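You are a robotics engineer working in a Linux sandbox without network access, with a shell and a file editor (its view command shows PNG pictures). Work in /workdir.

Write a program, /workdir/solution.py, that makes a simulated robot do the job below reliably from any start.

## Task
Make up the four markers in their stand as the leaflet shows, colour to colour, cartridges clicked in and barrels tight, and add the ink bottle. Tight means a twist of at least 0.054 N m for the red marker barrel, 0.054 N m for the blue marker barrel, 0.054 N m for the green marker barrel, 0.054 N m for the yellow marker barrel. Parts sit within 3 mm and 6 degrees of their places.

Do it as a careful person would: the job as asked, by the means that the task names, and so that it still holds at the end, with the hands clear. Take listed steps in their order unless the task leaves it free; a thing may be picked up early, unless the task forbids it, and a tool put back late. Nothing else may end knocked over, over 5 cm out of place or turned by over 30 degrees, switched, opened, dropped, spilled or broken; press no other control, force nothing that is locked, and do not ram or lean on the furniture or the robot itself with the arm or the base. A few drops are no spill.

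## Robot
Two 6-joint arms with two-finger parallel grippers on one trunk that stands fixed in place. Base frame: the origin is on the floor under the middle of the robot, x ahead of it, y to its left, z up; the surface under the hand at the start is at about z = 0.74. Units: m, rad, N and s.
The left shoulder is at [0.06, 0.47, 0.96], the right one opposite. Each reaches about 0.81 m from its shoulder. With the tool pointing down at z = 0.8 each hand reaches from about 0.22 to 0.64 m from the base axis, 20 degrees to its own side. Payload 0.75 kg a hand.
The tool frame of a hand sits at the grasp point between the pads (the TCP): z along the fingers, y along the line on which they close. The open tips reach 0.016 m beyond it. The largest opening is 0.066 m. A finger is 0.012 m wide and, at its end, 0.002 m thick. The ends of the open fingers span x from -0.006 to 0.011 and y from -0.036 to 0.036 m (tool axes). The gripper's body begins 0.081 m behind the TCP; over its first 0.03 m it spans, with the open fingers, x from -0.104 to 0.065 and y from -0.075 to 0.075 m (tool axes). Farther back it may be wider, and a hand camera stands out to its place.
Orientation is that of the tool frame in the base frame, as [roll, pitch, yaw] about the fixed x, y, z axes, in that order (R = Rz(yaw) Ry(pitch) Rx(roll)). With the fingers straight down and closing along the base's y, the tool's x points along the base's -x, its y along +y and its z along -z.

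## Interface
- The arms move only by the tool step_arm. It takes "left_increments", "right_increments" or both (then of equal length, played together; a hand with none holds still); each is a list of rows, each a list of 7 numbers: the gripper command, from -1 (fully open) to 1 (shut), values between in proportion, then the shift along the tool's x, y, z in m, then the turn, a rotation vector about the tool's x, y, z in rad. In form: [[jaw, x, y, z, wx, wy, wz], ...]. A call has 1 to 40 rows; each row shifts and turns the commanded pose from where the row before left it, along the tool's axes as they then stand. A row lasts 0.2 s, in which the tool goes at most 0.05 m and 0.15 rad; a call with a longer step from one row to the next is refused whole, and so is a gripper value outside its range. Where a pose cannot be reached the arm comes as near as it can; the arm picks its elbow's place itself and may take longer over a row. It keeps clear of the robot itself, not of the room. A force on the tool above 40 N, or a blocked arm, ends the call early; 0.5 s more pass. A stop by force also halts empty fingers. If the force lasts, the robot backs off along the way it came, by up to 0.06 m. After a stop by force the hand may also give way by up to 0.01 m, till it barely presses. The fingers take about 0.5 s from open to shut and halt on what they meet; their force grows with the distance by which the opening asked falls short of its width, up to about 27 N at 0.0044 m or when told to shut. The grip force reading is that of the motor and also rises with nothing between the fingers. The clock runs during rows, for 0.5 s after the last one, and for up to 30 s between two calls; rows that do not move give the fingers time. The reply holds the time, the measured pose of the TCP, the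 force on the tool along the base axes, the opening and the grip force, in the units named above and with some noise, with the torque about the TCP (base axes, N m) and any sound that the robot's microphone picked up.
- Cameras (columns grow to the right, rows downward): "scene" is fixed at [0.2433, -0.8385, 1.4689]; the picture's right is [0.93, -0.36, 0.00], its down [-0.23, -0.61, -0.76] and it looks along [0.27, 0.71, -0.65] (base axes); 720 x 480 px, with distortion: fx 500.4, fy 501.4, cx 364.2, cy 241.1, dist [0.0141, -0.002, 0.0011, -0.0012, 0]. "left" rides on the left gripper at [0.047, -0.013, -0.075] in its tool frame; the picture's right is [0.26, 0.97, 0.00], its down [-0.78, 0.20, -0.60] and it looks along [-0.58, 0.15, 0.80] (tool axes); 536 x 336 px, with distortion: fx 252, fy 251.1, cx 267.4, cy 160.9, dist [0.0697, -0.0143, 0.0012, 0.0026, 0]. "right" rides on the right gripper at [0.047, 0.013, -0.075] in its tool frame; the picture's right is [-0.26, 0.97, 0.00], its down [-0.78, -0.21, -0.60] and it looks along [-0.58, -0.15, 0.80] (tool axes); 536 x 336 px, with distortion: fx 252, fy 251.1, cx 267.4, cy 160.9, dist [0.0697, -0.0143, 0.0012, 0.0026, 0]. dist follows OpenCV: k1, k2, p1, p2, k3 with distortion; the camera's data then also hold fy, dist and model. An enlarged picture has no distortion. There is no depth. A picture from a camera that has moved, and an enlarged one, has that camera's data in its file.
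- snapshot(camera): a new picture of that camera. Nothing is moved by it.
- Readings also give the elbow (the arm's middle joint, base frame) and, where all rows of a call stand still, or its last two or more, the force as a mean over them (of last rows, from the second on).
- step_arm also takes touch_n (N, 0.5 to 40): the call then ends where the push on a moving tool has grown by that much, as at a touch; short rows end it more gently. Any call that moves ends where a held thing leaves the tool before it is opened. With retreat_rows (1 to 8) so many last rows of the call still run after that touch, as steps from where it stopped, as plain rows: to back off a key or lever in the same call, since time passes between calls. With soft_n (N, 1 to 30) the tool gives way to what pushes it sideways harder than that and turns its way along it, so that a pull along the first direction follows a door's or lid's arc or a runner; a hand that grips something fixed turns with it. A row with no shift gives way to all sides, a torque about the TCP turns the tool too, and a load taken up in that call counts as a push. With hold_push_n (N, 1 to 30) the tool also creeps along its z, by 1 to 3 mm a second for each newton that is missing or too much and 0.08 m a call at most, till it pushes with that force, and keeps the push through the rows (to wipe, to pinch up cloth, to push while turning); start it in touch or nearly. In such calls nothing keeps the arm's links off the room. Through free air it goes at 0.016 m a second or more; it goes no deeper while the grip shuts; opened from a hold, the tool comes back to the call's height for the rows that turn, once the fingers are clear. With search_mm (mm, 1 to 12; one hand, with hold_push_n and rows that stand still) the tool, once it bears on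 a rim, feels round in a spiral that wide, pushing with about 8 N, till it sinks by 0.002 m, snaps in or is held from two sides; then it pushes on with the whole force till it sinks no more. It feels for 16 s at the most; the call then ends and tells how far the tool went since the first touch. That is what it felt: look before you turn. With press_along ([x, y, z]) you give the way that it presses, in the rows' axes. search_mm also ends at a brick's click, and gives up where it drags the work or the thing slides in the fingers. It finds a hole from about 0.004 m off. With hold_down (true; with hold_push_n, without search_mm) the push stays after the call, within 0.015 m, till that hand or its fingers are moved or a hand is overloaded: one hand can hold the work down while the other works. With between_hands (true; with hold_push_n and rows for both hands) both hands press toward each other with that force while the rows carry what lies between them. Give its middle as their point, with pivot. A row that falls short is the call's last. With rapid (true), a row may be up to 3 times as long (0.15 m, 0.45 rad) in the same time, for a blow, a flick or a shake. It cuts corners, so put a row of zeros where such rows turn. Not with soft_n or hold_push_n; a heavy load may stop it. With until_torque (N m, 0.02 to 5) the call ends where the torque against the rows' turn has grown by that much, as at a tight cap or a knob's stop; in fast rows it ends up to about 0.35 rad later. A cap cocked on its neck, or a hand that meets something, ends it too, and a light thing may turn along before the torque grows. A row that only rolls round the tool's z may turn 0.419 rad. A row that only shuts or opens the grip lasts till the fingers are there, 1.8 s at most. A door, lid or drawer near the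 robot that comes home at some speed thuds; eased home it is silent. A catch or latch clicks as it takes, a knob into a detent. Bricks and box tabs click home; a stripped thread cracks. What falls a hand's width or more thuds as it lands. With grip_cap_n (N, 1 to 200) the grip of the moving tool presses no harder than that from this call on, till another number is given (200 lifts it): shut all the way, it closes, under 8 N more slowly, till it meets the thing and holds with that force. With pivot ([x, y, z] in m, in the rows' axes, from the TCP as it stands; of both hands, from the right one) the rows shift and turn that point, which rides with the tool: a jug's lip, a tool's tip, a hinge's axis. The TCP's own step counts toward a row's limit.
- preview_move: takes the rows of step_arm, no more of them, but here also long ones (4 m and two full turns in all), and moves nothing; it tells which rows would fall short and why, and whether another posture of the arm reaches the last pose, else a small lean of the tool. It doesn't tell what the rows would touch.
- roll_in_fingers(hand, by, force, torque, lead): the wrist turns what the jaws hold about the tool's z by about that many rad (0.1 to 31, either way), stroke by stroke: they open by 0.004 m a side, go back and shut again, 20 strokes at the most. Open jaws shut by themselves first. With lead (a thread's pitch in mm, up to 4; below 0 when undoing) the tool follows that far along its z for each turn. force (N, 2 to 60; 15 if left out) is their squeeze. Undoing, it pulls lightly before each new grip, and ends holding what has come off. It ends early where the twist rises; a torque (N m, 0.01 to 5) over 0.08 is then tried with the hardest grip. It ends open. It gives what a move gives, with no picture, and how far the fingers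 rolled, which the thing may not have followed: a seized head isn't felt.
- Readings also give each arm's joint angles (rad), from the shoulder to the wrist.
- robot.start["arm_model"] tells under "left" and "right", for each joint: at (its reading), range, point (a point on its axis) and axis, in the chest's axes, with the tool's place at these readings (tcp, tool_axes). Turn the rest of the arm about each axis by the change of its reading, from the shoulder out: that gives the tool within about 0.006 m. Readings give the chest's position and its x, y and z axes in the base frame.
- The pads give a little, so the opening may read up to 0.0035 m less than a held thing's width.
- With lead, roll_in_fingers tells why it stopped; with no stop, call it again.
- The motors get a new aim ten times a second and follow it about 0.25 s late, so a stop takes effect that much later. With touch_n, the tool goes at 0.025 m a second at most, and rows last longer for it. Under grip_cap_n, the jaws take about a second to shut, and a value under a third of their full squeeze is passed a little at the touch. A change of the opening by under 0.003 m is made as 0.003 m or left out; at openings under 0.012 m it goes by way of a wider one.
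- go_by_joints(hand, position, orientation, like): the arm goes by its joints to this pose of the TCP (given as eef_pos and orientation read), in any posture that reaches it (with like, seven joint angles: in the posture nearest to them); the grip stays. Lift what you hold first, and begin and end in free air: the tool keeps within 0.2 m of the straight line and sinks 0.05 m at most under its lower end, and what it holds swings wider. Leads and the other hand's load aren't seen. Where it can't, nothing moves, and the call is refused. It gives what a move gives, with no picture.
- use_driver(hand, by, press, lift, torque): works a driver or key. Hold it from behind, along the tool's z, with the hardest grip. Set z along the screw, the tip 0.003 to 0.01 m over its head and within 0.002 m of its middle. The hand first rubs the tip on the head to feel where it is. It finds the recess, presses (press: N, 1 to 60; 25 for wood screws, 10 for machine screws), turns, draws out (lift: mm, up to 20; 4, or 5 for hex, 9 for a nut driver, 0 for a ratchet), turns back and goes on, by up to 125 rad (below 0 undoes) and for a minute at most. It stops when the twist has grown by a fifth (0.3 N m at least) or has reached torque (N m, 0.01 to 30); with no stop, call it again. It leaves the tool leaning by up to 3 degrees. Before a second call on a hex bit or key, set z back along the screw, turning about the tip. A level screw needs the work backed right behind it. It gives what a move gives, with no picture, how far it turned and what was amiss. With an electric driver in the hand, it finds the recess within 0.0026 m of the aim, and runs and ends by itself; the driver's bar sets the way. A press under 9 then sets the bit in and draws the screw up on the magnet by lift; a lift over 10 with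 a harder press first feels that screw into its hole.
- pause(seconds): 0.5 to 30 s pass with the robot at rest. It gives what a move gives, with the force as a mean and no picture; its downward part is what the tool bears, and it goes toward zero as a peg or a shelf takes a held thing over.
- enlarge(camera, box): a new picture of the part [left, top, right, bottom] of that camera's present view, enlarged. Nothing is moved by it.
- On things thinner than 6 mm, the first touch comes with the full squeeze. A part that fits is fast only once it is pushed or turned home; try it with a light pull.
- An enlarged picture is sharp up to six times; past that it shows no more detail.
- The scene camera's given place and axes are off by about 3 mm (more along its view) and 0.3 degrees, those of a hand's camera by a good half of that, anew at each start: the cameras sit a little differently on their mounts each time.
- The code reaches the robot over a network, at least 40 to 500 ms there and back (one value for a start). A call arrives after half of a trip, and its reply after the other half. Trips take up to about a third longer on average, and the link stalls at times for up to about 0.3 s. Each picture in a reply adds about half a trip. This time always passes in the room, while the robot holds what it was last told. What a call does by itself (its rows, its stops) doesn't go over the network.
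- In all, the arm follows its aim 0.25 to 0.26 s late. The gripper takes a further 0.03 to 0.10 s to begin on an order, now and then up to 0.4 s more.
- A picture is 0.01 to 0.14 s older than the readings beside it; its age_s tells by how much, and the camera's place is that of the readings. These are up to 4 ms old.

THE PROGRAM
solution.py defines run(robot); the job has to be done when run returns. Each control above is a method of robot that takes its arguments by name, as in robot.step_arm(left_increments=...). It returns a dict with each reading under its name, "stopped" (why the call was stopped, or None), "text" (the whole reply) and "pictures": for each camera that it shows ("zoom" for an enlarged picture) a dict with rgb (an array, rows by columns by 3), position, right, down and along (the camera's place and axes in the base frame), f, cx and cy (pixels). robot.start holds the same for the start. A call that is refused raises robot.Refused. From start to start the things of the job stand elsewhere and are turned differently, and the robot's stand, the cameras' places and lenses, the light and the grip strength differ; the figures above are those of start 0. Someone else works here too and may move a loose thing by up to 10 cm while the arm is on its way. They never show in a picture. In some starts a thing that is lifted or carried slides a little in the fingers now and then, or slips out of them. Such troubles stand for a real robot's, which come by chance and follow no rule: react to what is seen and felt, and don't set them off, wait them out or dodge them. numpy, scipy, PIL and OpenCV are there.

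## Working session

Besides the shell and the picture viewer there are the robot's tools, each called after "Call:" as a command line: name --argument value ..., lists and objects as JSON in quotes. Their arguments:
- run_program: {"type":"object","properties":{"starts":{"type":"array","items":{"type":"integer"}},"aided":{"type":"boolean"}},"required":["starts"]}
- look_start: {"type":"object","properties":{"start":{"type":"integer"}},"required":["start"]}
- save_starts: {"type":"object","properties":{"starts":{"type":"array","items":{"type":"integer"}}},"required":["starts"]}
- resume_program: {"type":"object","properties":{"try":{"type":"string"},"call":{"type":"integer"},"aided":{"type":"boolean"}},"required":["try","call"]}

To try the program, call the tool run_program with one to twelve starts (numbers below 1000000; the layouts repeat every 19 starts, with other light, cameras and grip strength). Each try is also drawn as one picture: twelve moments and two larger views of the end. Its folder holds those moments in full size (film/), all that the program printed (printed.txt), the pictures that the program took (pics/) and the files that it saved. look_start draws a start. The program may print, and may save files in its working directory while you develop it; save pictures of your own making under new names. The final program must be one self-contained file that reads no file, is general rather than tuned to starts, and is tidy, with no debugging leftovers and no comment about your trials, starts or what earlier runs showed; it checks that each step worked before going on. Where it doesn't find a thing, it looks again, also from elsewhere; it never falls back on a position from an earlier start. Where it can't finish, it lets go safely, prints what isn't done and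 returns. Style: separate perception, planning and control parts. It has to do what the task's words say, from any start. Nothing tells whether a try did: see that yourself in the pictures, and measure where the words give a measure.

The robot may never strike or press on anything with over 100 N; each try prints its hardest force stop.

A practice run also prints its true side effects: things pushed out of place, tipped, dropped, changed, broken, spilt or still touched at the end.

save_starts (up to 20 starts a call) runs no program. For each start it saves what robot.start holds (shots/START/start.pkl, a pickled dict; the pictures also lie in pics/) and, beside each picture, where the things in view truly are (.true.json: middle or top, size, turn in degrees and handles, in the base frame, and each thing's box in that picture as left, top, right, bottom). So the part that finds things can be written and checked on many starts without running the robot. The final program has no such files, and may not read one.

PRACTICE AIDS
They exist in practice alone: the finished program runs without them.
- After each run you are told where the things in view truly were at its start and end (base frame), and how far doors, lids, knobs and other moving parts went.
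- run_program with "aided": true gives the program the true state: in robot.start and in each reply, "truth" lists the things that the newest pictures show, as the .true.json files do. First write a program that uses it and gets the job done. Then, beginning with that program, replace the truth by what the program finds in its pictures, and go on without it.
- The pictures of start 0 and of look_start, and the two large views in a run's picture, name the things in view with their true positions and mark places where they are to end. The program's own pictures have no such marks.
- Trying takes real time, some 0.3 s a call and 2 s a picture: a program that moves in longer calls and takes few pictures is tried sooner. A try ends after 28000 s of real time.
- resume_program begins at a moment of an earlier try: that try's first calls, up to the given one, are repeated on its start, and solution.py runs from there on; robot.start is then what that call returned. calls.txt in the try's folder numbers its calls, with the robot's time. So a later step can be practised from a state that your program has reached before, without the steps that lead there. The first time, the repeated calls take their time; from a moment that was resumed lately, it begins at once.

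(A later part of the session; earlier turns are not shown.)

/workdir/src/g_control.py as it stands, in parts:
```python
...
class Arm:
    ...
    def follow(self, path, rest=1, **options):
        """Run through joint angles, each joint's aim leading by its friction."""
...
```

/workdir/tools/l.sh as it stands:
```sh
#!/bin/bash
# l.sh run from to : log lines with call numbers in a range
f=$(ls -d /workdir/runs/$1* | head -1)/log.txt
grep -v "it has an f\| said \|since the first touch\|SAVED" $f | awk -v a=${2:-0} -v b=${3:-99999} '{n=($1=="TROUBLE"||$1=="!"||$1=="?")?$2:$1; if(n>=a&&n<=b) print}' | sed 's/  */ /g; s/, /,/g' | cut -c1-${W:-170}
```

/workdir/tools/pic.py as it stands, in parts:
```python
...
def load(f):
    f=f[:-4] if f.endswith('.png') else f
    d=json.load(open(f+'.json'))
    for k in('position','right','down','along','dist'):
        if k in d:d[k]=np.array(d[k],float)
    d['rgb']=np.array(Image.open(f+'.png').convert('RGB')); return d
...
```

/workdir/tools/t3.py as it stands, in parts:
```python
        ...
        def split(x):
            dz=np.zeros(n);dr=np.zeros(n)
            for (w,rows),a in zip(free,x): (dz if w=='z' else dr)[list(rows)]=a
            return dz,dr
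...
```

Call:
run_program --starts '[0,1,2,4,7,10,11,12]' --aided true

```text
start 0: the program ran to its end; ended at 2019 s after 1333 calls; force stops 0; side effects: none; picture: runs/044_start0/film.png
truly, at the start (base frame, m): marker stand middle [0.543, -0.091, 0.76], turned -55.0 degrees; red nib unit middle [0.335, 0.198, 0.748], turned 1.0 degrees; blue nib unit middle [0.473, 0.161, 0.756], turned -107.0 degrees; green nib unit middle [0.474, 0.299, 0.756], turned 130.0 degrees; yellow nib unit middle [0.331, 0.254, 0.748], turned -17.0 degrees; ink bottle middle [0.383, -0.433, 0.779], turned -154.0 degrees; red ink cartridge middle [0.561, 0.174, 0.779], turned -90.0 degrees; red marker barrel middle [0.527, -0.506, 0.789], turned -89.0 degrees; blue ink cartridge middle [0.561, 0.29, 0.779], turned -90.0 degrees; blue marker barrel middle [0.525, -0.416, 0.789], turned -89.0 degrees; green ink cartridge middle [0.561, 0.116, 0.779], turned -90.0 degrees; green marker barrel middle [0.44, -0.418, 0.789], turned -89.0 degrees; yellow ink cartridge middle [0.561, 0.232, 0.779], turned -90.0 degrees; yellow marker barrel middle [0.442, -0.508, 0.789], turned -89.0 degrees; parts board middle [0.506, 0.205, 0.753], turned -90.0 degrees
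truly, at the end (base frame, m): marker stand middle [0.435, -0.066, 0.76], turned -28.0 degrees; red nib unit middle [0.335, 0.198, 0.748], turned 0.0 degrees; green nib unit middle [0.435, -0.066, 0.775], turned 92.0 degrees; yellow nib unit middle [0.331, 0.254, 0.748], turned -17.0 degrees; ink bottle middle [0.528, -0.115, 0.8], turned -30.0 degrees; red ink cartridge middle [0.559, 0.174, 0.779], turned -90.0 degrees; red marker barrel middle [0.527, -0.506, 0.789], turned -89.0 degrees; blue marker barrel middle [0.525, -0.416, 0.789], turned -89.0 degrees; green marker barrel middle [0.435, -0.066, 0.833], turned 109.0 degrees; yellow marker barrel middle [0.442, -0.508, 0.789], turned -89.0 degrees; parts board middle [0.542, -0.486, 0.752], turned -89.0 degrees; parts board middle [0.505, 0.205, 0.753], turned -90.0 degrees; marker set leaflet middle [0.836, -0.132, 0.873], turned -95.0 degrees
setback: there is no room to take the red nib unit
   at call 325
setback: there is no way to take the red nib unit
   at call 331
setback: there is no way to take the red nib unit
   at call 342
setback: there is no way to take the red nib unit
   at call 352
setback: there is no way to take the red nib unit
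   at call 362
setback: there is no way to take the red nib unit
   at call 372
setback: there is no way to take the red nib unit
   at call 382
setback: no free way for the right arm
   at call 765
setback: the green marker barrel didn't go in
   at call 894
setback: the green marker barrel didn't go in
   at call 1028
setback: the stand isn't where it was
   at call 1071
setback: the stand isn't where it was
   at call 1078
setback: the stand isn't where it was
   at call 1085
cpu 84 ['green nib unit', 'green ink cartridge', 'green marker barrel', 'ink bottle']

start 1: the program ran to its end; ended at 1755 s after 1396 calls; force stops 0; side effects: none; picture: runs/044_start1/film.png
truly, at the start (base frame, m): marker stand middle [0.489, 0.055, 0.76], turned 7.0 degrees; red nib unit middle [0.412, 0.44, 0.756], turned 45.0 degrees; blue nib unit middle [0.325, 0.358, 0.749], turned 106.0 degrees; green nib unit middle [0.452, 0.365, 0.756], turned -179.0 degrees; yellow nib unit middle [0.374, 0.369, 0.756], turned -7.0 degrees; ink bottle middle [0.522, -0.402, 0.779], turned 159.0 degrees; red ink cartridge middle [0.561, 0.324, 0.779], turned -90.0 degrees; red marker barrel middle [0.493, -0.343, 0.789], turned -87.0 degrees; blue ink cartridge middle [0.561, 0.44, 0.779], turned -90.0 degrees; blue marker barrel middle [0.488, -0.253, 0.789], turned -87.0 degrees; green ink cartridge middle [0.561, 0.266, 0.779], turned -90.0 degrees; green marker barrel middle [0.403, -0.258, 0.789], turned -87.0 degrees; yellow ink cartridge middle [0.561, 0.382, 0.779], turned -90.0 degrees; yellow marker barrel middle [0.408, -0.347, 0.789], turned -87.0 degrees; parts board middle [0.506, 0.355, 0.753], turned -90.0 degrees; parts board middle [0.507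, -0.322, 0.752], turned -87.0 degrees
truly, at the end (base frame, m): marker stand middle [0.421, -0.1, 0.76], turned 2.0 degrees; red nib unit middle [0.317, -0.103, 0.775], turned 122.0 degrees; blue nib unit middle [0.325, 0.358, 0.749], turned 107.0 degrees; green nib unit middle [0.422, -0.1, 0.775], turned 123.0 degrees; yellow nib unit middle [0.374, 0.369, 0.756], turned -6.0 degrees; ink bottle middle [0.527, -0.096, 0.8], turned -104.0 degrees; red ink cartridge middle [0.317, -0.103, 0.823], turned -50.0 degrees; red marker barrel middle [0.493, -0.342, 0.789], turned -87.0 degrees; blue ink cartridge middle [0.561, 0.44, 0.779], turned -90.0 degrees; blue marker barrel middle [0.488, -0.253, 0.789], turned -87.0 degrees; green ink cartridge middle [0.422, -0.1, 0.823], turned -34.0 degrees; green marker barrel middle [0.422, -0.1, 0.833], turned -82.0 degrees; yellow ink cartridge middle [0.561, 0.382, 0.779], turned -90.0 degrees; yellow marker barrel middle [0.409, -0.347, 0.789], turned -87.0 degrees; parts board middle [0.507, -0.322, 0.752], turned -87.0 degrees; parts board middle [0.506, 0.355, 0.753], turned -90.0 degrees
setback: the left arm was stopped on its way
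   at call 355
setback: no free way for the right arm
   at call 1147
cpu 76 ['red nib unit', 'green nib unit', 'red ink cartridge', 'green ink cartridge', 'green marker barrel', 'ink bottle']

start 2: the program ran to its end; ended at 1468 s after 1096 calls; force stops 3, the hardest at 40 N; side effects: none; picture: runs/044_start2/film.png
truly, at the start (base frame, m): marker stand middle [0.412, 0.002, 0.76], turned -51.0 degrees; red nib unit middle [0.398, 0.31, 0.756], turned 87.0 degrees; blue nib unit middle [0.345, 0.276, 0.756], turned -128.0 degrees; green nib unit middle [0.281, 0.271, 0.756], turned -118.0 degrees; yellow nib unit middle [0.39, 0.265, 0.756], turned 153.0 degrees; ink bottle middle [0.479, -0.289, 0.779], turned 120.0 degrees; red ink cartridge middle [0.459, 0.263, 0.779], turned -91.0 degrees; red marker barrel middle [0.417, -0.368, 0.789], turned -91.0 degrees; blue ink cartridge middle [0.462, 0.379, 0.779], turned -91.0 degrees; blue marker barrel middle [0.418, -0.278, 0.789], turned -91.0 degrees; green ink cartridge middle [0.457, 0.205, 0.779], turned -91.0 degrees; green marker barrel middle [0.334, -0.276, 0.789], turned -91.0 degrees; yellow ink cartridge middle [0.46, 0.321, 0.779], turned -91.0 degrees; yellow marker barrel middle [0.332, -0.366, 0.789], turned -91.0 degrees; parts board middle [0.405, 0.296, 0.753], turned -91.0 degrees; parts board middle [0.432, -0.348, 0.752], turned -91.0 degrees
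truly, at the end (base frame, m): marker stand middle [0.45, -0.07, 0.76], turned -48.0 degrees; red nib unit middle [0.381, 0.008, 0.775], turned -48.0 degrees; blue nib unit middle [0.347, 0.285, 0.756], turned -126.0 degrees; green nib unit middle [0.451, -0.07, 0.775], turned -48.0 degrees; yellow nib unit middle [0.392, 0.275, 0.756], turned 155.0 degrees; ink bottle middle [0.521, -0.149, 0.8], turned 88.0 degrees; red ink cartridge middle [0.381, 0.008, 0.823], turned -131.0 degrees; red marker barrel middle [0.417, -0.368, 0.789], turned -91.0 degrees; blue ink cartridge middle [0.46, 0.393, 0.779], turned -89.0 degrees; blue marker barrel middle [0.418, -0.278, 0.789], turned -91.0 degrees; green ink cartridge middle [0.448, -0.107, 0.785], turned 21.0 degrees; green marker barrel middle [0.334, -0.276, 0.789], turned -91.0 degrees; yellow ink cartridge middle [0.46, 0.335, 0.779], turned -89.0 degrees; yellow marker barrel middle [0.332, -0.366, 0.789], turned -91.0 degrees; marker set leaflet middle [0.695, 0.033, 0.873], turned -92.0 degrees; parts board middle [0.432, -0.348, 0.752], turned -91.0 degrees
setback: there is no way to take the red nib unit
   at call 323
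setback: the green ink cartridge doesn't show in its seat
   at call 919
setback: there is no way to take the green ink cartridge
   at call 929
setback: there is no way to take the green ink cartridge
   at call 938
setback: there is no way to take the green ink cartridge
   at call 947
setback: there is no way to take the green ink cartridge
   at call 956
setback: there is no way to take the green ink cartridge
   at call 965
setback: there is no way to take the green ink cartridge
   at call 974
cpu 97 ['red nib unit', 'green nib unit', 'red ink cartridge', 'ink bottle']

start 4: the program ran to its end; ended at 1954 s after 1275 calls; force stops 0; side effects: none; picture: runs/044_start4/film.png
truly, at the start (base frame, m): marker stand middle [0.481, -0.139, 0.76], turned 172.0 degrees; red nib unit middle [0.334, 0.166, 0.756], turned 162.0 degrees; blue nib unit middle [0.376, 0.27, 0.756], turned -18.0 degrees; green nib unit middle [0.414, 0.246, 0.756], turned -81.0 degrees; ink bottle middle [0.455, -0.525, 0.779], turned 77.0 degrees; red ink cartridge middle [0.514, 0.179, 0.779], turned -85.0 degrees; red marker barrel middle [0.457, -0.462, 0.789], turned -82.0 degrees; blue ink cartridge middle [0.504, 0.295, 0.779], turned -85.0 degrees; blue marker barrel middle [0.445, -0.373, 0.789], turned -82.0 degrees; green ink cartridge middle [0.519, 0.122, 0.779], turned -85.0 degrees; green marker barrel middle [0.361, -0.384, 0.789], turned -82.0 degrees; yellow ink cartridge middle [0.509, 0.237, 0.779], turned -85.0 degrees; yellow marker barrel middle [0.373, -0.473, 0.789], turned -82.0 degrees; parts board middle [0.457, 0.205, 0.753], turned -85.0 degrees; parts board middle [0.469, -0.44, 0.752], turned -82.0 degrees
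truly, at the end (base frame, m): marker stand middle [0.376, -0.061, 0.76], turned 149.0 degrees; red nib unit middle [0.465, -0.115, 0.775], turned 149.0 degrees; blue nib unit middle [0.375, 0.27, 0.756], turned -18.0 degrees; green nib unit middle [0.414, 0.247, 0.756], turned -81.0 degrees; ink bottle middle [0.285, -0.007, 0.8], turned -76.0 degrees; red ink cartridge middle [0.465, -0.115, 0.823], turned -52.0 degrees; red marker barrel middle [0.457, -0.462, 0.789], turned -82.0 degrees; blue ink cartridge middle [0.504, 0.296, 0.779], turned -85.0 degrees; green marker barrel middle [0.361, -0.384, 0.789], turned -82.0 degrees; yellow ink cartridge middle [0.332, -0.034, 0.823], turned -129.0 degrees; yellow marker barrel middle [0.332, -0.034, 0.833], turned 68.0 degrees; parts board middle [0.457, 0.207, 0.753], turned -85.0 degrees; parts board middle [0.469, -0.44, 0.752], turned -82.0 degrees
setback: no free way for the right arm
   at call 1047
cpu 71 ['red nib unit', 'yellow nib unit', 'red ink cartridge', 'yellow ink cartridge', 'yellow marker barrel', 'ink bottle']

start 7: the program ran to its end; ended at 1985 s after 1480 calls; force stops 9, the hardest at 49 N; side effects: none; picture: runs/044_start7/film.png
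truly, at the start (base frame, m): marker stand middle [0.471, -0.164, 0.76], turned 93.0 degrees; red nib unit middle [0.358, 0.22, 0.756], turned -113.0 degrees; blue nib unit middle [0.432, 0.058, 0.756], turned 22.0 degrees; green nib unit middle [0.354, 0.087, 0.756], turned 150.0 degrees; yellow nib unit middle [0.364, 0.166, 0.756], turned 176.0 degrees; ink bottle middle [0.542, -0.466, 0.779], turned -109.0 degrees; red ink cartridge middle [0.564, 0.122, 0.779], turned -86.0 degrees; red marker barrel middle [0.479, -0.53, 0.789], turned -98.0 degrees; blue ink cartridge middle [0.556, 0.238, 0.779], turned -86.0 degrees; blue marker barrel middle [0.492, -0.441, 0.789], turned -98.0 degrees; green ink cartridge middle [0.569, 0.064, 0.779], turned -86.0 degrees; green marker barrel middle [0.408, -0.428, 0.789], turned -98.0 degrees; yellow ink cartridge middle [0.56, 0.18, 0.779], turned -86.0 degrees; yellow marker barrel middle [0.395, -0.517, 0.789], turned -98.0 degrees; parts board middle [0.507, 0.149, 0.753], turned -86.0 degrees; parts board middle [0.497, -0.512, 0.752], turned -98.0 degrees
truly, at the end (base frame, m): marker stand middle [0.393, -0.122, 0.76], turned 46.0 degrees; red nib unit middle [0.32, -0.196, 0.775], turned 106.0 degrees; blue nib unit middle [0.431, 0.058, 0.756], turned 22.0 degrees; green nib unit middle [0.393, -0.122, 0.775], turned 108.0 degrees; yellow nib unit middle [0.362, 0.165, 0.756], turned 174.0 degrees; ink bottle middle [0.467, -0.046, 0.8], turned -18.0 degrees; red ink cartridge middle [0.32, -0.196, 0.823], turned -53.0 degrees; red marker barrel middle [0.479, -0.53, 0.789], turned -98.0 degrees; blue ink cartridge middle [0.555, 0.238, 0.779], turned -86.0 degrees; blue marker barrel middle [0.492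, -0.441, 0.789], turned -98.0 degrees; green ink cartridge middle [0.393, -0.122, 0.823], turned -106.0 degrees; green marker barrel middle [0.393, -0.122, 0.833], turned -51.0 degrees; yellow ink cartridge middle [0.559, 0.18, 0.779], turned -86.0 degrees; yellow marker barrel middle [0.395, -0.517, 0.789], turned -98.0 degrees; parts board middle [0.506, 0.149, 0.753], turned -86.0 degrees
setback: the fingers didn't get to the red nib unit
   at call 213
setback: the green nib unit isn't in the fingers
   at call 266
setback: no free way for the right arm
   at call 1266
cpu 88 ['red nib unit', 'green nib unit', 'red ink cartridge', 'green ink cartridge', 'green marker barrel', 'ink bottle']

start 10: the program ran to its end; ended at 2721 s after 1890 calls; force stops 0; side effects: none; picture: runs/044_start10/film.png
truly, at the start (base frame, m): marker stand middle [0.405, -0.015, 0.76], turned 66.0 degrees; red nib unit middle [0.401, 0.368, 0.756], turned -37.0 degrees; blue nib unit middle [0.393, 0.308, 0.756], turned -4.0 degrees; green nib unit middle [0.356, 0.247, 0.756], turned 108.0 degrees; yellow nib unit middle [0.354, 0.305, 0.756], turned 102.0 degrees; ink bottle middle [0.313, -0.446, 0.779], turned -9.0 degrees; red ink cartridge middle [0.511, 0.255, 0.779], turned -90.0 degrees; red marker barrel middle [0.442, -0.407, 0.789], turned -83.0 degrees; blue ink cartridge middle [0.512, 0.371, 0.779], turned -90.0 degrees; blue marker barrel middle [0.43, -0.318, 0.789], turned -83.0 degrees; green ink cartridge middle [0.51, 0.197, 0.779], turned -90.0 degrees; green marker barrel middle [0.346, -0.329, 0.789], turned -83.0 degrees; yellow ink cartridge middle [0.511, 0.313, 0.779], turned -90.0 degrees; yellow marker barrel middle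 [0.358, -0.418, 0.789], turned -83.0 degrees; parts board middle [0.456, 0.286, 0.753], turned -90.0 degrees; parts board middle [0.454, -0.385, 0.752], turned -83.0 degrees
truly, at the end (base frame, m): marker stand middle [0.346, -0.025, 0.76], turned 92.0 degrees; red nib unit middle [0.35, -0.129, 0.775], turned 92.0 degrees; blue nib unit middle [0.392, 0.307, 0.756], turned -4.0 degrees; green nib unit middle [0.355, 0.247, 0.756], turned 108.0 degrees; yellow nib unit middle [0.595, 0.44, 0.749], turned 23.0 degrees; ink bottle middle [0.342, 0.081, 0.8], turned 146.0 degrees; red ink cartridge middle [0.35, -0.129, 0.823], turned -93.0 degrees; red marker barrel middle [0.434, -0.393, 0.789], turned -78.0 degrees; blue ink cartridge middle [0.51, 0.371, 0.779], turned -90.0 degrees; blue marker barrel middle [0.415, -0.305, 0.789], turned -78.0 degrees; green ink cartridge middle [0.51, 0.197, 0.779], turned -90.0 degrees; green marker barrel middle [0.332, -0.323, 0.789], turned -78.0 degrees; yellow marker barrel middle [0.571, 0.497, 0.749], turned 23.0 degrees; parts board middle [0.455, 0.286, 0.753], turned -90.0 degrees; parts board middle [0.444, -0.371, 0.752], turned -78.0 degrees
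setback: no free way for the right arm
   at call 1053
setback: the yellow marker barrel didn't go in
   at call 1176
setback: the yellow marker barrel didn't go in
   at call 1299
setback: the yellow marker barrel didn't go in
   at call 1467
setback: the yellow marker barrel didn't go in
   at call 1594
setback: the yellow marker barrel didn't go in
   at call 1731
setback: the fingers didn't get to the yellow marker barrel
   at call 1768
cpu 99 ['red nib unit', 'yellow nib unit', 'red ink cartridge', 'yellow ink cartridge', 'ink bottle']

start 11: the program ran to its end; ended at 1785 s after 1330 calls; force stops 0; side effects: none; picture: runs/044_start11/film.png
truly, at the start (base frame, m): marker stand middle [0.55, -0.042, 0.76], turned -110.0 degrees; red nib unit middle [0.371, 0.232, 0.756], turned -160.0 degrees; blue nib unit middle [0.377, 0.322, 0.756], turned -16.0 degrees; green nib unit middle [0.403, 0.269, 0.756], turned 11.0 degrees; yellow nib unit middle [0.322, 0.25, 0.756], turned -128.0 degrees; ink bottle middle [0.493, -0.334, 0.779], turned -173.0 degrees; red ink cartridge middle [0.506, 0.221, 0.779], turned -91.0 degrees; red marker barrel middle [0.441, -0.372, 0.789], turned -88.0 degrees; blue ink cartridge middle [0.508, 0.337, 0.779], turned -91.0 degrees; blue marker barrel middle [0.437, -0.282, 0.789], turned -88.0 degrees; green ink cartridge middle [0.505, 0.163, 0.779], turned -91.0 degrees; green marker barrel middle [0.352, -0.286, 0.789], turned -88.0 degrees; yellow ink cartridge middle [0.507, 0.279, 0.779], turned -91.0 degrees; yellow marker barrel middle [0.356, -0.376, 0.789], turned -88.0 degrees; parts board middle [0.452, 0.253, 0.753], turned -91.0 degrees
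truly, at the end (base frame, m): marker stand middle [0.34, -0.103, 0.76], turned -137.0 degrees; red nib unit middle [0.416, -0.032, 0.775], turned -137.0 degrees; blue nib unit middle [0.375, 0.324, 0.756], turned -16.0 degrees; green nib unit middle [0.401, 0.271, 0.756], turned 11.0 degrees; yellow nib unit middle [0.302, -0.139, 0.775], turned -79.0 degrees; ink bottle middle [0.263, -0.175, 0.8], turned 113.0 degrees; red ink cartridge middle [0.416, -0.032, 0.823], turned -75.0 degrees; red marker barrel middle [0.441, -0.372, 0.789], turned -87.0 degrees; blue ink cartridge middle [0.506, 0.339, 0.779], turned -91.0 degrees; blue marker barrel middle [0.437, -0.282, 0.789], turned -87.0 degrees; green ink cartridge middle [0.503, 0.165, 0.779], turned -91.0 degrees; green marker barrel middle [0.352, -0.286, 0.789], turned -87.0 degrees; yellow ink cartridge middle [0.302, -0.139, 0.823], turned -82.0 degrees; yellow marker barrel middle [0.302, -0.139, 0.833], turned 138.0 degrees; parts board middle [0.455, -0.352, 0.752], turned -87.0 degrees; parts board middle [0.449, 0.255, 0.753], turned -91.0 degrees
setback: no free way for the right arm
   at call 1106
cpu 114 ['red nib unit', 'yellow nib unit', 'red ink cartridge', 'yellow ink cartridge', 'yellow marker barrel', 'ink bottle']

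start 12: the program ran to its end; ended at 1875 s after 1357 calls; force stops 0; side effects: none; picture: runs/044_start12/film.png
truly, at the start (base frame, m): marker stand middle [0.587, -0.179, 0.76], turned 99.0 degrees; red nib unit middle [0.338, 0.095, 0.756], turned -58.0 degrees; blue nib unit middle [0.385, 0.093, 0.756], turned 179.0 degrees; green nib unit middle [0.417, 0.173, 0.756], turned 154.0 degrees; yellow nib unit middle [0.262, 0.179, 0.748], turned -18.0 degrees; ink bottle middle [0.524, -0.494, 0.779], turned 29.0 degrees; red ink cartridge middle [0.509, 0.123, 0.779], turned -92.0 degrees; red marker barrel middle [0.458, -0.525, 0.789], turned -82.0 degrees; blue ink cartridge middle [0.513, 0.238, 0.779], turned -92.0 degrees; blue marker barrel middle [0.446, -0.436, 0.789], turned -82.0 degrees; green ink cartridge middle [0.507, 0.065, 0.779], turned -92.0 degrees; green marker barrel middle [0.362, -0.447, 0.789], turned -82.0 degrees; yellow ink cartridge middle [0.511, 0.18, 0.779], turned -92.0 degrees; yellow marker barrel middle [0.374, -0.536, 0.789], turned -82.0 degrees; parts board middle [0.455, 0.155, 0.753], turned -92.0 degrees; parts board middle [0.471, -0.503, 0.752], turned -82.0 degrees
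truly, at the end (base frame, m): marker stand middle [0.446, -0.122, 0.76], turned 24.0 degrees; red nib unit middle [0.351, -0.164, 0.775], turned 24.0 degrees; blue nib unit middle [0.386, 0.092, 0.756], turned 179.0 degrees; green nib unit middle [0.417, 0.173, 0.756], turned 154.0 degrees; yellow nib unit middle [0.494, -0.102, 0.775], turned -156.0 degrees; ink bottle middle [0.544, -0.08, 0.8], turned 160.0 degrees; red ink cartridge middle [0.351, -0.164, 0.823], turned -84.0 degrees; blue ink cartridge middle [0.513, 0.238, 0.779], turned -91.0 degrees; blue marker barrel middle [0.446, -0.436, 0.789], turned -83.0 degrees; green ink cartridge middle [0.509, 0.064, 0.779], turned -91.0 degrees; green marker barrel middle [0.362, -0.447, 0.789], turned -83.0 degrees; yellow ink cartridge middle [0.494, -0.102, 0.823], turned -41.0 degrees; yellow marker barrel middle [0.494, -0.102, 0.833], turned 1.0 degrees; parts board middle [0.456, 0.154, 0.753], turned -91.0 degrees; marker set leaflet middle [0.809, -0.168, 0.873], turned -87.0 degrees; parts board middle [0.47, -0.503, 0.752], turned -83.0 degrees
setback: no free way for the right arm
   at call 1132
cpu 81 ['red nib unit', 'yellow nib unit', 'red ink cartridge', 'yellow ink cartridge', 'yellow marker barrel', 'ink bottle']
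```

```bash
cd /workdir; cat > tools/t19.py <<'E'
import pickle,glob,sys,numpy as np
run=sys.argv[1] if len(sys.argv)>1 else '044'
R=[dict(r,start=f.split('_start')[1].split('/')[0]) for f in sorted(glob.glob(f'/workdir/runs/{run}_*/trials.pkl')) for r in pickle.load(open(f,'rb'))]
for kind,rim in (('nib unit',12),('ink cartridge',8.9),('marker barrel',8.9),('ink bottle',12)):
    S=[r for r in R if r['kind']==kind]
    direct=[r for r in S if r['ok'] and not any(t[0]=='before' for t in r['trace'])]
    print(kind,'n',len(S),'ok',sum(r['ok'] for r in S),'direct',len(direct),'calls',round(np.mean([len(r['trace']) for r in S]),1))
    for m in range(4):
        W=[r for r in S if r['mode']==m and any(t[0]=='before' for t in r['trace'])]
        hs=[([t[1][2] for t in r['trace'] if t[0]=='before'][-1]*1e3,[t[1][2] for t in r['trace'] if t[0]=='after'][-1]*1e3,r['ok']) for r in W]
        print('  mode',m,'rescued',sum(r['ok'] for r in W),'of',len(W),' '.join(f'{a:.0f}>{b:.0f}' for a,b,_ in hs))
    for s in sorted(set(r['start'] for r in S),key=int):
        print('   ',s,' '.join(n.split()[0][0]+next(r['arm'][0].upper() for r in S if r['start']==s and r['name']==n)+':'+''.join(('D' if r in direct else 'w') if r['ok'] else '.' for r in S if r['start']==s and r['name']==n) for n in sorted(set(r['name'] for r in S if r['start']==s))) if False else ' '.join(n.split()[0][0]+':'+''.join(('D' if not any(t[0]=='before' for t in r['trace']) else 'w') if r['ok'] else '.' for r in S if r['start']==s and r['name']==n) for n in sorted(set(r['name'] for r in S if r['start']==s))),end=' |')
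    print()
E
python3 tools/t19.py
```

```text
nib unit n 120 ok 91 direct 81 calls 13.3
  mode 0 rescued 2 of 8 11>10 12>11 12>12 12>12 11>10 10>7 11>11 11>-2
  mode 1 rescued 3 of 10 10>-1 12>12 10>1 11>11 24>21 12>1 11>11 11>11 11>11 11>11
  mode 2 rescued 3 of 11 10>-1 17>15 11>11 12>7 12>12 12>12 18>20 11>2 11>11 11>11 11>11
  mode 3 rescued 2 of 10 10>1 10>2 11>11 11>11 12>11 19>12 12>12 11>11 11>11 12>12
    0 g:DDDDDwww |    1 g:DDDwD.DD r:DDD.DDDD |    2 g:D.DDDDDD r:DD.DDDDD |    4 r:D.D.DDwD y:D..DD.DD |    7 g:.D..wDDD r:wDD.DD.D |    10 r:DDDD.DD. y:DwDDDD.D |    11 r:DD..D.wD y:DDDD..DD |    12 r:.DDDDDDD y:.w...D.. |
ink cartridge n 120 ok 60 direct 59 calls 12.0
  mode 0 rescued 0 of 18 15>15 22>24 18>17 17>16 22>20 8>8 18>13 13>14 14>16 23>20 22>23 13>8 19>20 20>22 8>8 19>16 19>16 18>20
  mode 1 rescued 0 of 16 6>6 19>16 17>18 8>8 7>7 18>20 15>16 15>14 21>20 22>23 6>6 18>17 17>17 22>25 14>15 28>31
  mode 2 rescued 1 of 14 18>19 27>28 18>19 20>19 23>25 6>5 8>8 20>22 21>20 6>6 17>17 8>1 18>19 19>20
  mode 3 rescued 0 of 13 9>8 8>7 16>6 19>7 7>7 24>10 9>9 22>7 8>8 26>10 23>9 9>9 24>9
    0 g:.DDD...D |    1 g:..DD...D r:D..D.D.. |    2 g:..DD.DDD r:.DD.D... |    4 r:D.D...w. y:DD..D.D. |    7 g:D.D..D.. r:..D..D.D |    10 r:D..D..DD y:DDDDDDD. |    11 r:.DDD.D.. y:D..DD.DD |    12 r:.D.D.DDD y:D.D..D.D |
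marker barrel n 56 ok 22 direct 19 calls 13.2
  mode 0 rescued 3 of 9 7>7 8>3 18>10 12>6 9>-6 17>16 8>8 17>8 8>4
  mode 1 rescued 0 of 9 18>17 17>17 17>17 14>13 14>12 12>11 23>23 18>17 14>13
  mode 2 rescued 0 of 6 15>14 9>9 16>16 16>16 16>13 8>7
  mode 3 rescued 0 of 9 17>15 18>16 16>16 16>16 8>8 7>7 20>16 14>4 18>10
    0 g:..D.D..D |    1 g:..D.D.D. |    4 y:w.D.D.D. |    7 g:D.DDDDD. |    10 y:...Dw... |    11 y:wD.D.D.. |    12 y:........ |
ink bottle n 32 ok 18 direct 17 calls 11.5
  mode 0 rescued 0 of 0 
  mode 1 rescued 0 of 7 18>17 25>26 20>20 10>9 9>9 11>10 19>20
  mode 2 rescued 1 of 7 29>28 24>23 22>21 11>0 17>18 25>22 22>23
  mode 3 rescued 0 of 0 
    0 i:.D.D |    1 i:DDD. |    2 i:.... |    4 i:DDDD |    7 i:D.DD |    10 i:..D. |    11 i:.D.D |    12 i:D.Dw |
```

```bash
cd /workdir; cat > tools/t20.py <<'E'
import pickle,glob,sys,numpy as np
run,start,name=sys.argv[1:4]
R=[r for r in pickle.load(open(f'/workdir/runs/{run}_start{start}/trials.pkl','rb')) if r['name'].startswith(name)]
for i in map(int,sys.argv[4:]):
    r=R[i];print(i,r['arm'],'mode',r['mode'],r['ok'],'call',r['n'],(r['aside']*1e3).round(1))
    print('  '+' | '.join(f"{t[0][0]} {(t[1]*1e3).round(1).tolist()} {(t[2]*1e3).round().astype(int).tolist()}".replace(', ',',') for t in r['trace']))
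E
python3 tools/t20.py 044 1 "green ink" 0 1 2 4; python3 tools/t20.py 044 12 "yellow marker" 0 1; python3 - <<'E'
import pickle,numpy as np
f=open('/workdir/runs/044_start1/follow.pkl','rb');R=[r for r in pickle.load(open('/workdir/runs/044_start1/trials.pkl','rb')) if r['name'].startswith('green ink')]
while True:
    try: r=pickle.load(f)
    except EOFError: break
    if R[0]['n']-14<r[0]<R[2]['n']: print(r[0],r[1],r[2].round(3),((r[3]-r[2])*1000).round(),r[4],(r[8]*1000).round(),r[6])
E
```

```text
0 left mode 0 False call 823 [-0. -0.  0.]
  l [0.4,1.0,18.3] [-2,-25,10,-2,-6,4] | l [1.2,1.4,17.7] [-1,-20,7,4,-7,-4] | l [1.3,1.4,18.0] [0,-18,7,6,-10,-3] | l [0.8,0.5,18.5] [-1,-14,10,10,-14,-8] | l [-1.0,-2.6,17.6] [-1,-10,4,-4,-3,3] | l [-0.5,-2.2,17.6] [-2,-7,6,-4,-3,4] | l [0.3,-1.7,17.4] [-2,-5,6,-3,-2,0] | b [0.3,-1.7,17.4] [-2,-5,6,-3,-2,0] | l [0.6,-1.5,17.5] [-1,-1,8,-3,-6,1] | l [1.4,-1.9,16.3] [-1,2,5,-3,-1,0] | l [1.7,-1.5,16.1] [-1,5,6,-1,-5,0] | l [1.8,-1.5,16.2] [-1,8,9,-1,-10,-1] | l [2.1,-1.5,16.3] [-1,11,11,0,-14,1] | a [2.1,-1.5,16.3] [-1,11,11,0,-14,1]
1 left mode 1 False call 838 [-0.4  1.1  0. ]
  l [-0.4,0.3,24.8] [-6,-25,28,10,-22,-11] | l [-1.0,1.8,20.6] [-6,-21,15,8,-14,-11] | l [-0.6,1.4,20.4] [-6,-17,14,8,-15,-11] | l [-0.1,0.6,19.3] [-6,-13,11,8,-11,-13] | l [0.5,1.0,18.5] [-5,-9,8,8,-8,-13] | l [0.7,1.4,16.5] [-4,-6,2,9,-2,-13] | l [1.0,1.5,16.6] [-1,-3,4,3,-5,0] | l [1.3,1.0,17.0] [0,0,6,2,-6,4] | b [1.3,1.0,17.0] [0,0,6,2,-6,4] | a [0.5,-0.8,18.4] [-1,1,9,1,-5,-4]
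2 left mode 2 True call 856 [ 0.7 -1.   0. ]
  l [-0.9,0.3,25.9] [-2,11,27,-3,-20,-4] | l [-0.3,-0.1,23.7] [-2,10,26,-3,-21,-4] | l [-0.2,-0.0,23.3] [-2,12,27,-4,-26,-4] | l [1.3,-0.6,19.4] [-3,14,12,0,-7,-6] | l [1.4,-0.7,19.1] [-2,17,14,1,-11,-6] | l [1.7,-1.2,18.1] [-2,18,16,1,-11,-4] | l [2.3,-1.8,16.9] [-1,20,14,2,-5,-4] | l [0.6,1.0,10.6] [-1,14,16,3,-13,-4] | l [0.1,-0.6,8.4] [0,13,16,-3,-13,-2] | l [0.8,-1.7,8.6] [0,16,17,-4,-12,-2] | l [0.3,-0.9,5.4] [0,18,10,-4,-8,-3] | l [0.9,-1.2,4.1] [0,20,10,-2,-6,-2] | l [0.6,0.3,0.4] [0,18,11,2,-12,-4]
4 left mode 0 False call 888 [-1.2  0.2  0. ]
  l [0.6,0.2,23.4] [-2,-22,7,2,-2,-9] | l [0.5,0.7,23.4] [-1,-20,8,2,-4,-3] | l [0.4,0.7,23.6] [0,-18,8,3,-5,-3] | l [-1.4,0.8,22.3] [-1,-17,5,4,-5,-3] | l [-1.5,1.3,20.1] [-1,-13,0,5,-5,-4] | l [-1.6,1.3,20.4] [-1,-10,0,7,-10,-7] | l [-1.5,0.7,21.0] [-2,-5,0,8,-14,-9] | l [-1.1,-2.2,22.4] [-2,-1,1,4,-8,-2] | l [-1.1,-3.2,22.2] [-3,1,2,1,-2,-2] | b [-1.1,-3.2,22.2] [-3,1,2,1,-2,-2] | l [-1.0,-3.2,22.2] [-3,4,4,1,-6,-2] | l [-0.3,-4.0,22.6] [-3,8,5,1,-5,-2] | l [-0.1,-4.6,21.8] [-3,11,3,0,-1,-1] | l [-0.0,-4.3,19.9] [-2,14,-2,0,1,-1] | l [0.3,-5.0,19.7] [-3,18,-2,0,3,-1] | a [0.3,-5.0,19.7] [-3,18,-2,0,3,-1]
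0 right mode 0 False call 1038 [ 0.2 -1.2  0. ]
  l [0.2,-4.7,60.7] [1,-18,-3,-3,-1,-6] | l [1.9,-2.9,61.0] [3,-17,-1,-4,1,1] | l [1.2,-2.3,60.7] [4,-14,-3,-3,1,0] | l [0.9,-1.8,60.0] [5,-12,-5,-5,3,1] | l [1.3,-1.7,57.8] [7,-9,-10,-5,9,1] | l [0.8,-0.6,29.4] [3,10,1,-1,1,0] | l [0.8,-0.8,29.2] [2,13,2,2,-1,-2] | l [1.1,0.1,28.1] [1,17,1,3,4,-2] | l [0.9,-0.3,26.5] [1,18,1,3,5,0] | l [-1.2,-0.1,23.5] [1,20,-5,-2,8,0] | l [-1.3,-0.1,22.3] [-1,24,-7,-3,8,-1] | l [-0.7,-0.9,18.7] [-1,22,-7,-4,7,-2] | l [-0.9,-1.4,15.6] [-1,21,-7,-3,4,-2] | l [-0.9,-2.1,10.8] [-1,17,-6,-5,3,0] | l [-0.1,-1.1,10.9] [-1,19,-6,-6,2,0] | l [0.1,-1.3,8.6] [0,18,-3,-7,0,1] | l [1.7,-1.5,8.4] [0,21,-2,-3,-1,2] | l [2.3,-0.7,8.4] [0,23,2,-1,-1,3] | l [3.0,0.4,8.0] [0,26,3,1,4,-5] | l [2.9,0.4,8.0] [0,29,6,2,5,-6] | b [2.9,0.4,8.0] [0,29,6,2,5,-6] | l [2.9,0.4,8.0] [0,32,9,2,0,-5] | l [2.9,0.5,8.0] [0,35,11,2,-4,-5] | l [4.6,2.0,8.0] [0,38,14,3,-1,-6] | l [6.2,2.7,7.9] [1,43,11,4,5,-5] | a [6.2,2.7,7.9] [1,43,11,4,5,-5]
1 right mode 1 False call 1051 [-0.  0.  0.]
  l [-0.8,-0.3,16.3] [-1,-19,4,4,-3,-10] | l [0.3,0.8,15.9] [-2,-15,3,4,-1,-8] | l [1.0,1.4,15.2] [-2,-12,1,5,5,-9] | l [0.6,1.0,14.9] [-3,-9,3,6,2,-10] | l [-0.6,0.4,12.3] [-3,-5,-3,5,6,-10] | l [0.1,0.1,12.3] [-3,-1,-3,6,4,-13] | l [0.5,0.4,12.3] [-4,2,-1,7,1,-14] | b [0.5,0.4,12.3] [-4,2,-1,7,1,-14] | a [-0.3,-1.3,11.0] [-1,3,-6,3,2,-3]
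810 left [ 1.031e+00  9.390e-01  7.590e-01 -7.000e-02  9.260e-01 -1.000e-03] [ -3. -60.  11.   1. -10.   1.] [-1. -1.  1. -1. -1. -1.] [ -3. -55.   4.   0.  -4.  -5.] True
825 left [ 1.032  0.926  0.739 -0.067  0.953  0.006] [  0. -52. -23.   2.  12.  -5.] [ 1. -1. -1.  0.  1. -1.] [  1. -55. -15.   3.   3.  -5.] True
827 left [ 1.031  0.923  0.757 -0.065  0.937  0.006] [ -4. -54.  16.   6. -17.  -6.] [-1. -1.  1.  1. -1. -1.] [ -3. -55.   4.   5.  -4.  -5.] True
829 left [ 1.031  0.922  0.775 -0.066  0.922  0.006] [ -7. -57.  21.  11. -21. -11.] [-1. -1.  1.  1. -1. -1.] [ -3. -54.   4.   5.  -4.  -5.] True
840 left [ 1.031  0.917  0.746 -0.067  0.95   0.012] [ -1. -55. -12.   7.   3.  -8.] [ 1. -1. -1. -1.  1.  1.] [  1. -54. -15.   0.   3.   3.] True
842 left [ 1.03   0.931  0.747 -0.056  0.942  0.003] [ -4. -19.  21.   1. -14.  -6.] [-1.  1.  1.  1. -1. -1.] [-3. -5.  4.  5. -4. -5.] True
```

```bash
cd /workdir; python3 - <<'E'
import pickle,glob,numpy as np
R=[dict(r,start=f.split('_start')[1].split('/')[0]) for f in sorted(glob.glob('/workdir/runs/044_*/trials.pkl')) for r in pickle.load(open(f,'rb'))]
for kind in ('nib unit','ink cartridge','marker barrel','ink bottle'):
    print(kind)
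    for s in sorted(set(r['start'] for r in R),key=int):
        for n in sorted(set(r['name'] for r in R if r['start']==s and r['kind']==kind)):
            S=[r for r in R if r['start']==s and r['name']==n]
            ok=[r['end']*1e3 for r in S if r['ok']];bad=[r['end'][2]*1e3 for r in S if not r['ok'] and r['end'][2]<(.013 if kind!='nib unit' else .014)]
            print(' ',s,n[0],S[0]['arm'][0],'in',[round(e[2],1) for e in np.array(ok).tolist()],'xy',np.mean(ok,0)[:2].round(1) if ok else '','rim',np.round(bad,1).tolist()) if kind!='nib unit' or s in '0 1 12'.split() else None
E
W=120 tools/l.sh 044_start10 1040 1180 | grep -v " stand \| held " | head -24
```

```text
nib unit
  0 g r in [-0.7, -0.5, -0.7, -0.8, 0.0, -1.0, -0.6, 0.4] xy [0.1 0.1] rim []
  1 g r in [-0.1, 0.6, -0.2, -0.0, 0.2, 0.2, 0.5] xy [0.7 0.2] rim [11.9]
  1 r r in [-0.2, -0.9, -0.0, -0.8, -0.1, -0.1, 0.7] xy [ 0.4 -0.3] rim [11.1]
  12 r r in [-0.1, -0.7, -0.1, 0.1, -0.5, -0.7, 0.0] xy [ 0.4 -0.2] rim [10.4]
  12 y l in [0.8, 0.3] xy [-0.7  1.1] rim [12.3, 12.3, 12.0, 12.4, 11.5, 11.6]
ink cartridge
  0 g l in [-0.3, 0.7, 5.4, -0.1] xy [ 1.8 -1.8] rim [6.3]
  1 g l in [0.4, 0.5, 0.7] xy [ 0.6 -0.3] rim [7.7]
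  1 r l in [0.9, 0.8, 0.9] xy [ 1.9 -3.3] rim [8.4]
  2 g l in [-0.1, -0.2, 0.3, 0.7, -0.7] xy [ 0.2 -0.3] rim [5.9]
  2 r l in [0.1, -0.0, 0.4] xy [ 0.1 -0.7] rim [8.2, 6.6, 5.5, 9.8]
  4 r l in [1.7, 1.8, 0.6] xy [ 0.6 -2.3] rim [7.5, 7.8, 10.1]
  4 y l in [0.7, 1.4, 1.9, 1.9] xy [ 0.6 -2.7] rim [9.3, 6.8]
  7 g l in [1.5, 1.0, 1.2] xy [ 1.4 -2.6] rim [9.2, 8.8]
  7 r l in [1.6, 1.5, 1.3] xy [ 1. -3.] rim [8.9]
  10 r l in [0.7, 0.5, 0.8, 0.8] xy [ 0.4 -1. ] rim [7.2, 7.8]
  10 y l in [0.3, 0.4, 0.2, 0.6, 0.5, 0.2, 0.5] xy [ 0.6 -0.3] rim [7.5]
  11 r l in [0.4, 0.4, 0.4, 0.7] xy [ 0.2 -0.3] rim [13.0, 5.1, 6.0]
  11 y l in [0.5, 0.5, 0.1, 0.3, 0.5] xy [ 0.1 -0.4] rim [7.7]
  12 r l in [0.6, 1.8, 0.5, 1.1, 0.5] xy [ 1.  -2.1] rim []
  12 y l in [2.3, 1.2, 1.0, 0.7] xy [ 1.7 -1.5] rim [7.4]
marker barrel
  0 g r in [3.5, 3.5, 3.5] xy [4.8 1.1] rim [6.9]
  1 g r in [4.3, 4.3, 4.8] xy [1.9 2.8] rim [3.3]
  4 y r in [2.3, 3.5, 3.4, 3.9] xy [3.9 6. ] rim [4.4]
  7 g r in [4.4, 4.7, 4.3, 5.0, 4.8, 4.7] xy [2.4 1.8] rim [9.7]
  10 y r in [4.7, 5.0] xy [3.1 3.6] rim [9.9, 12.1, 8.6]
  11 y r in [-5.6, 3.6, 3.6, 3.6] xy [2.  3.2] rim []
  12 y r in [] xy  rim [7.9, 11.0, 7.2, 7.9, 8.2, 7.0]
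ink bottle
  0 i r in [-0.2, -1.2] xy [-0.4  0.4] rim []
  1 i r in [-0.3, 0.6, 0.2] xy [0.7 0.1] rim [5.3]
  2 i r in [] xy  rim [10.0]
  4 i r in [-1.1, -0.5, -0.8, -1.0] xy [ 0.1 -1. ] rim []
  7 i r in [-1.4, 0.4, -0.6] xy [0. 0.] rim []
  10 i r in [0.7] xy [0.7 0.7] rim []
  11 i r in [-0.1, -1.3] xy [-1.3 -0.6] rim [9.4, 8.8]
  12 i r in [0.2, 0.3, 0.2] xy [-1.5  1.8] rim []
 1046 probe r [1.2,2.4,15.9] lag [6,38,10,6,3,0] w 0.0177
 1051 probe r [4.1,-1.3,28.0] lag [2,25,-17,3,0,5] w 0.0177
TROUBLE 1053 trouble no free way for the right arm ['advance','deliver','insert','insert','approach_seat','view_stand','
 1058 locate v154 ([-0.3,1.1,0.7,2.5,0.3,-0.3],0.98,211) (([0.346,-0.025,0.76],92.0,0),array([ 0.342 ,-0.0248,1.6053]))
 1068 probe r [-0.3,0.2,55.5] lag [5,16,9,-2,-7,0] w 0.0177
 1079 probe r [0.1,0.5,15.3] lag [1,42,12,0,-2,4] w 0.0177
 1083 probe r [-0.2,-1.9,20.1] lag [6,-23,6,-1,-7,7] w 0.0177
 1092 probe r [-0.6,-0.3,16.7] lag [3,0,3,1,-5,2] w 0.0177
 1096 probe r [-0.1,-0.4,26.6] lag [4,17,12,5,-8,0] w 0.0177
 1107 probe r [0.1,0.2,15.0] lag [2,37,16,-2,-2,-2] w 0.0177
 1111 probe r [0.0,-1.5,25.0] lag [6,-24,8,-1,-8,2] w 0.0177
 1119 probe r [-0.2,-0.7,21.1] lag [4,-1,4,1,-7,0] w 0.0177
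 1123 probe r [2.0,0.2,31.2] lag [4,20,-6,5,4,-4] w 0.0177
 1131 probe r [-0.5,-0.7,24.0] lag [2,9,4,4,-4,1] w 0.0177
 1135 probe r [-1.4,-1.6,37.5] lag [0,13,10,0,-9,-4] w 0.0177
 1146 probe r [0.6,1.4,15.6] lag [2,39,12,1,3,-3] w 0.0177
 1150 probe r [1.7,-1.0,22.6] lag [4,-28,17,3,-14,-1] w 0.0177
 1160 probe r [-1.3,0.0,16.4] lag [3,2,4,2,-10,-2] w 0.0177
 1164 probe r [-0.1,-0.2,26.9] lag [1,21,-12,4,7,2] w 0.0177
 1175 probe r [0.4,1.3,15.1] lag [0,29,15,2,2,-1] w 0.0177
TROUBLE 1176 trouble the yellow marker barrel didn't go in ['advance','deliver','insert','insert']
```

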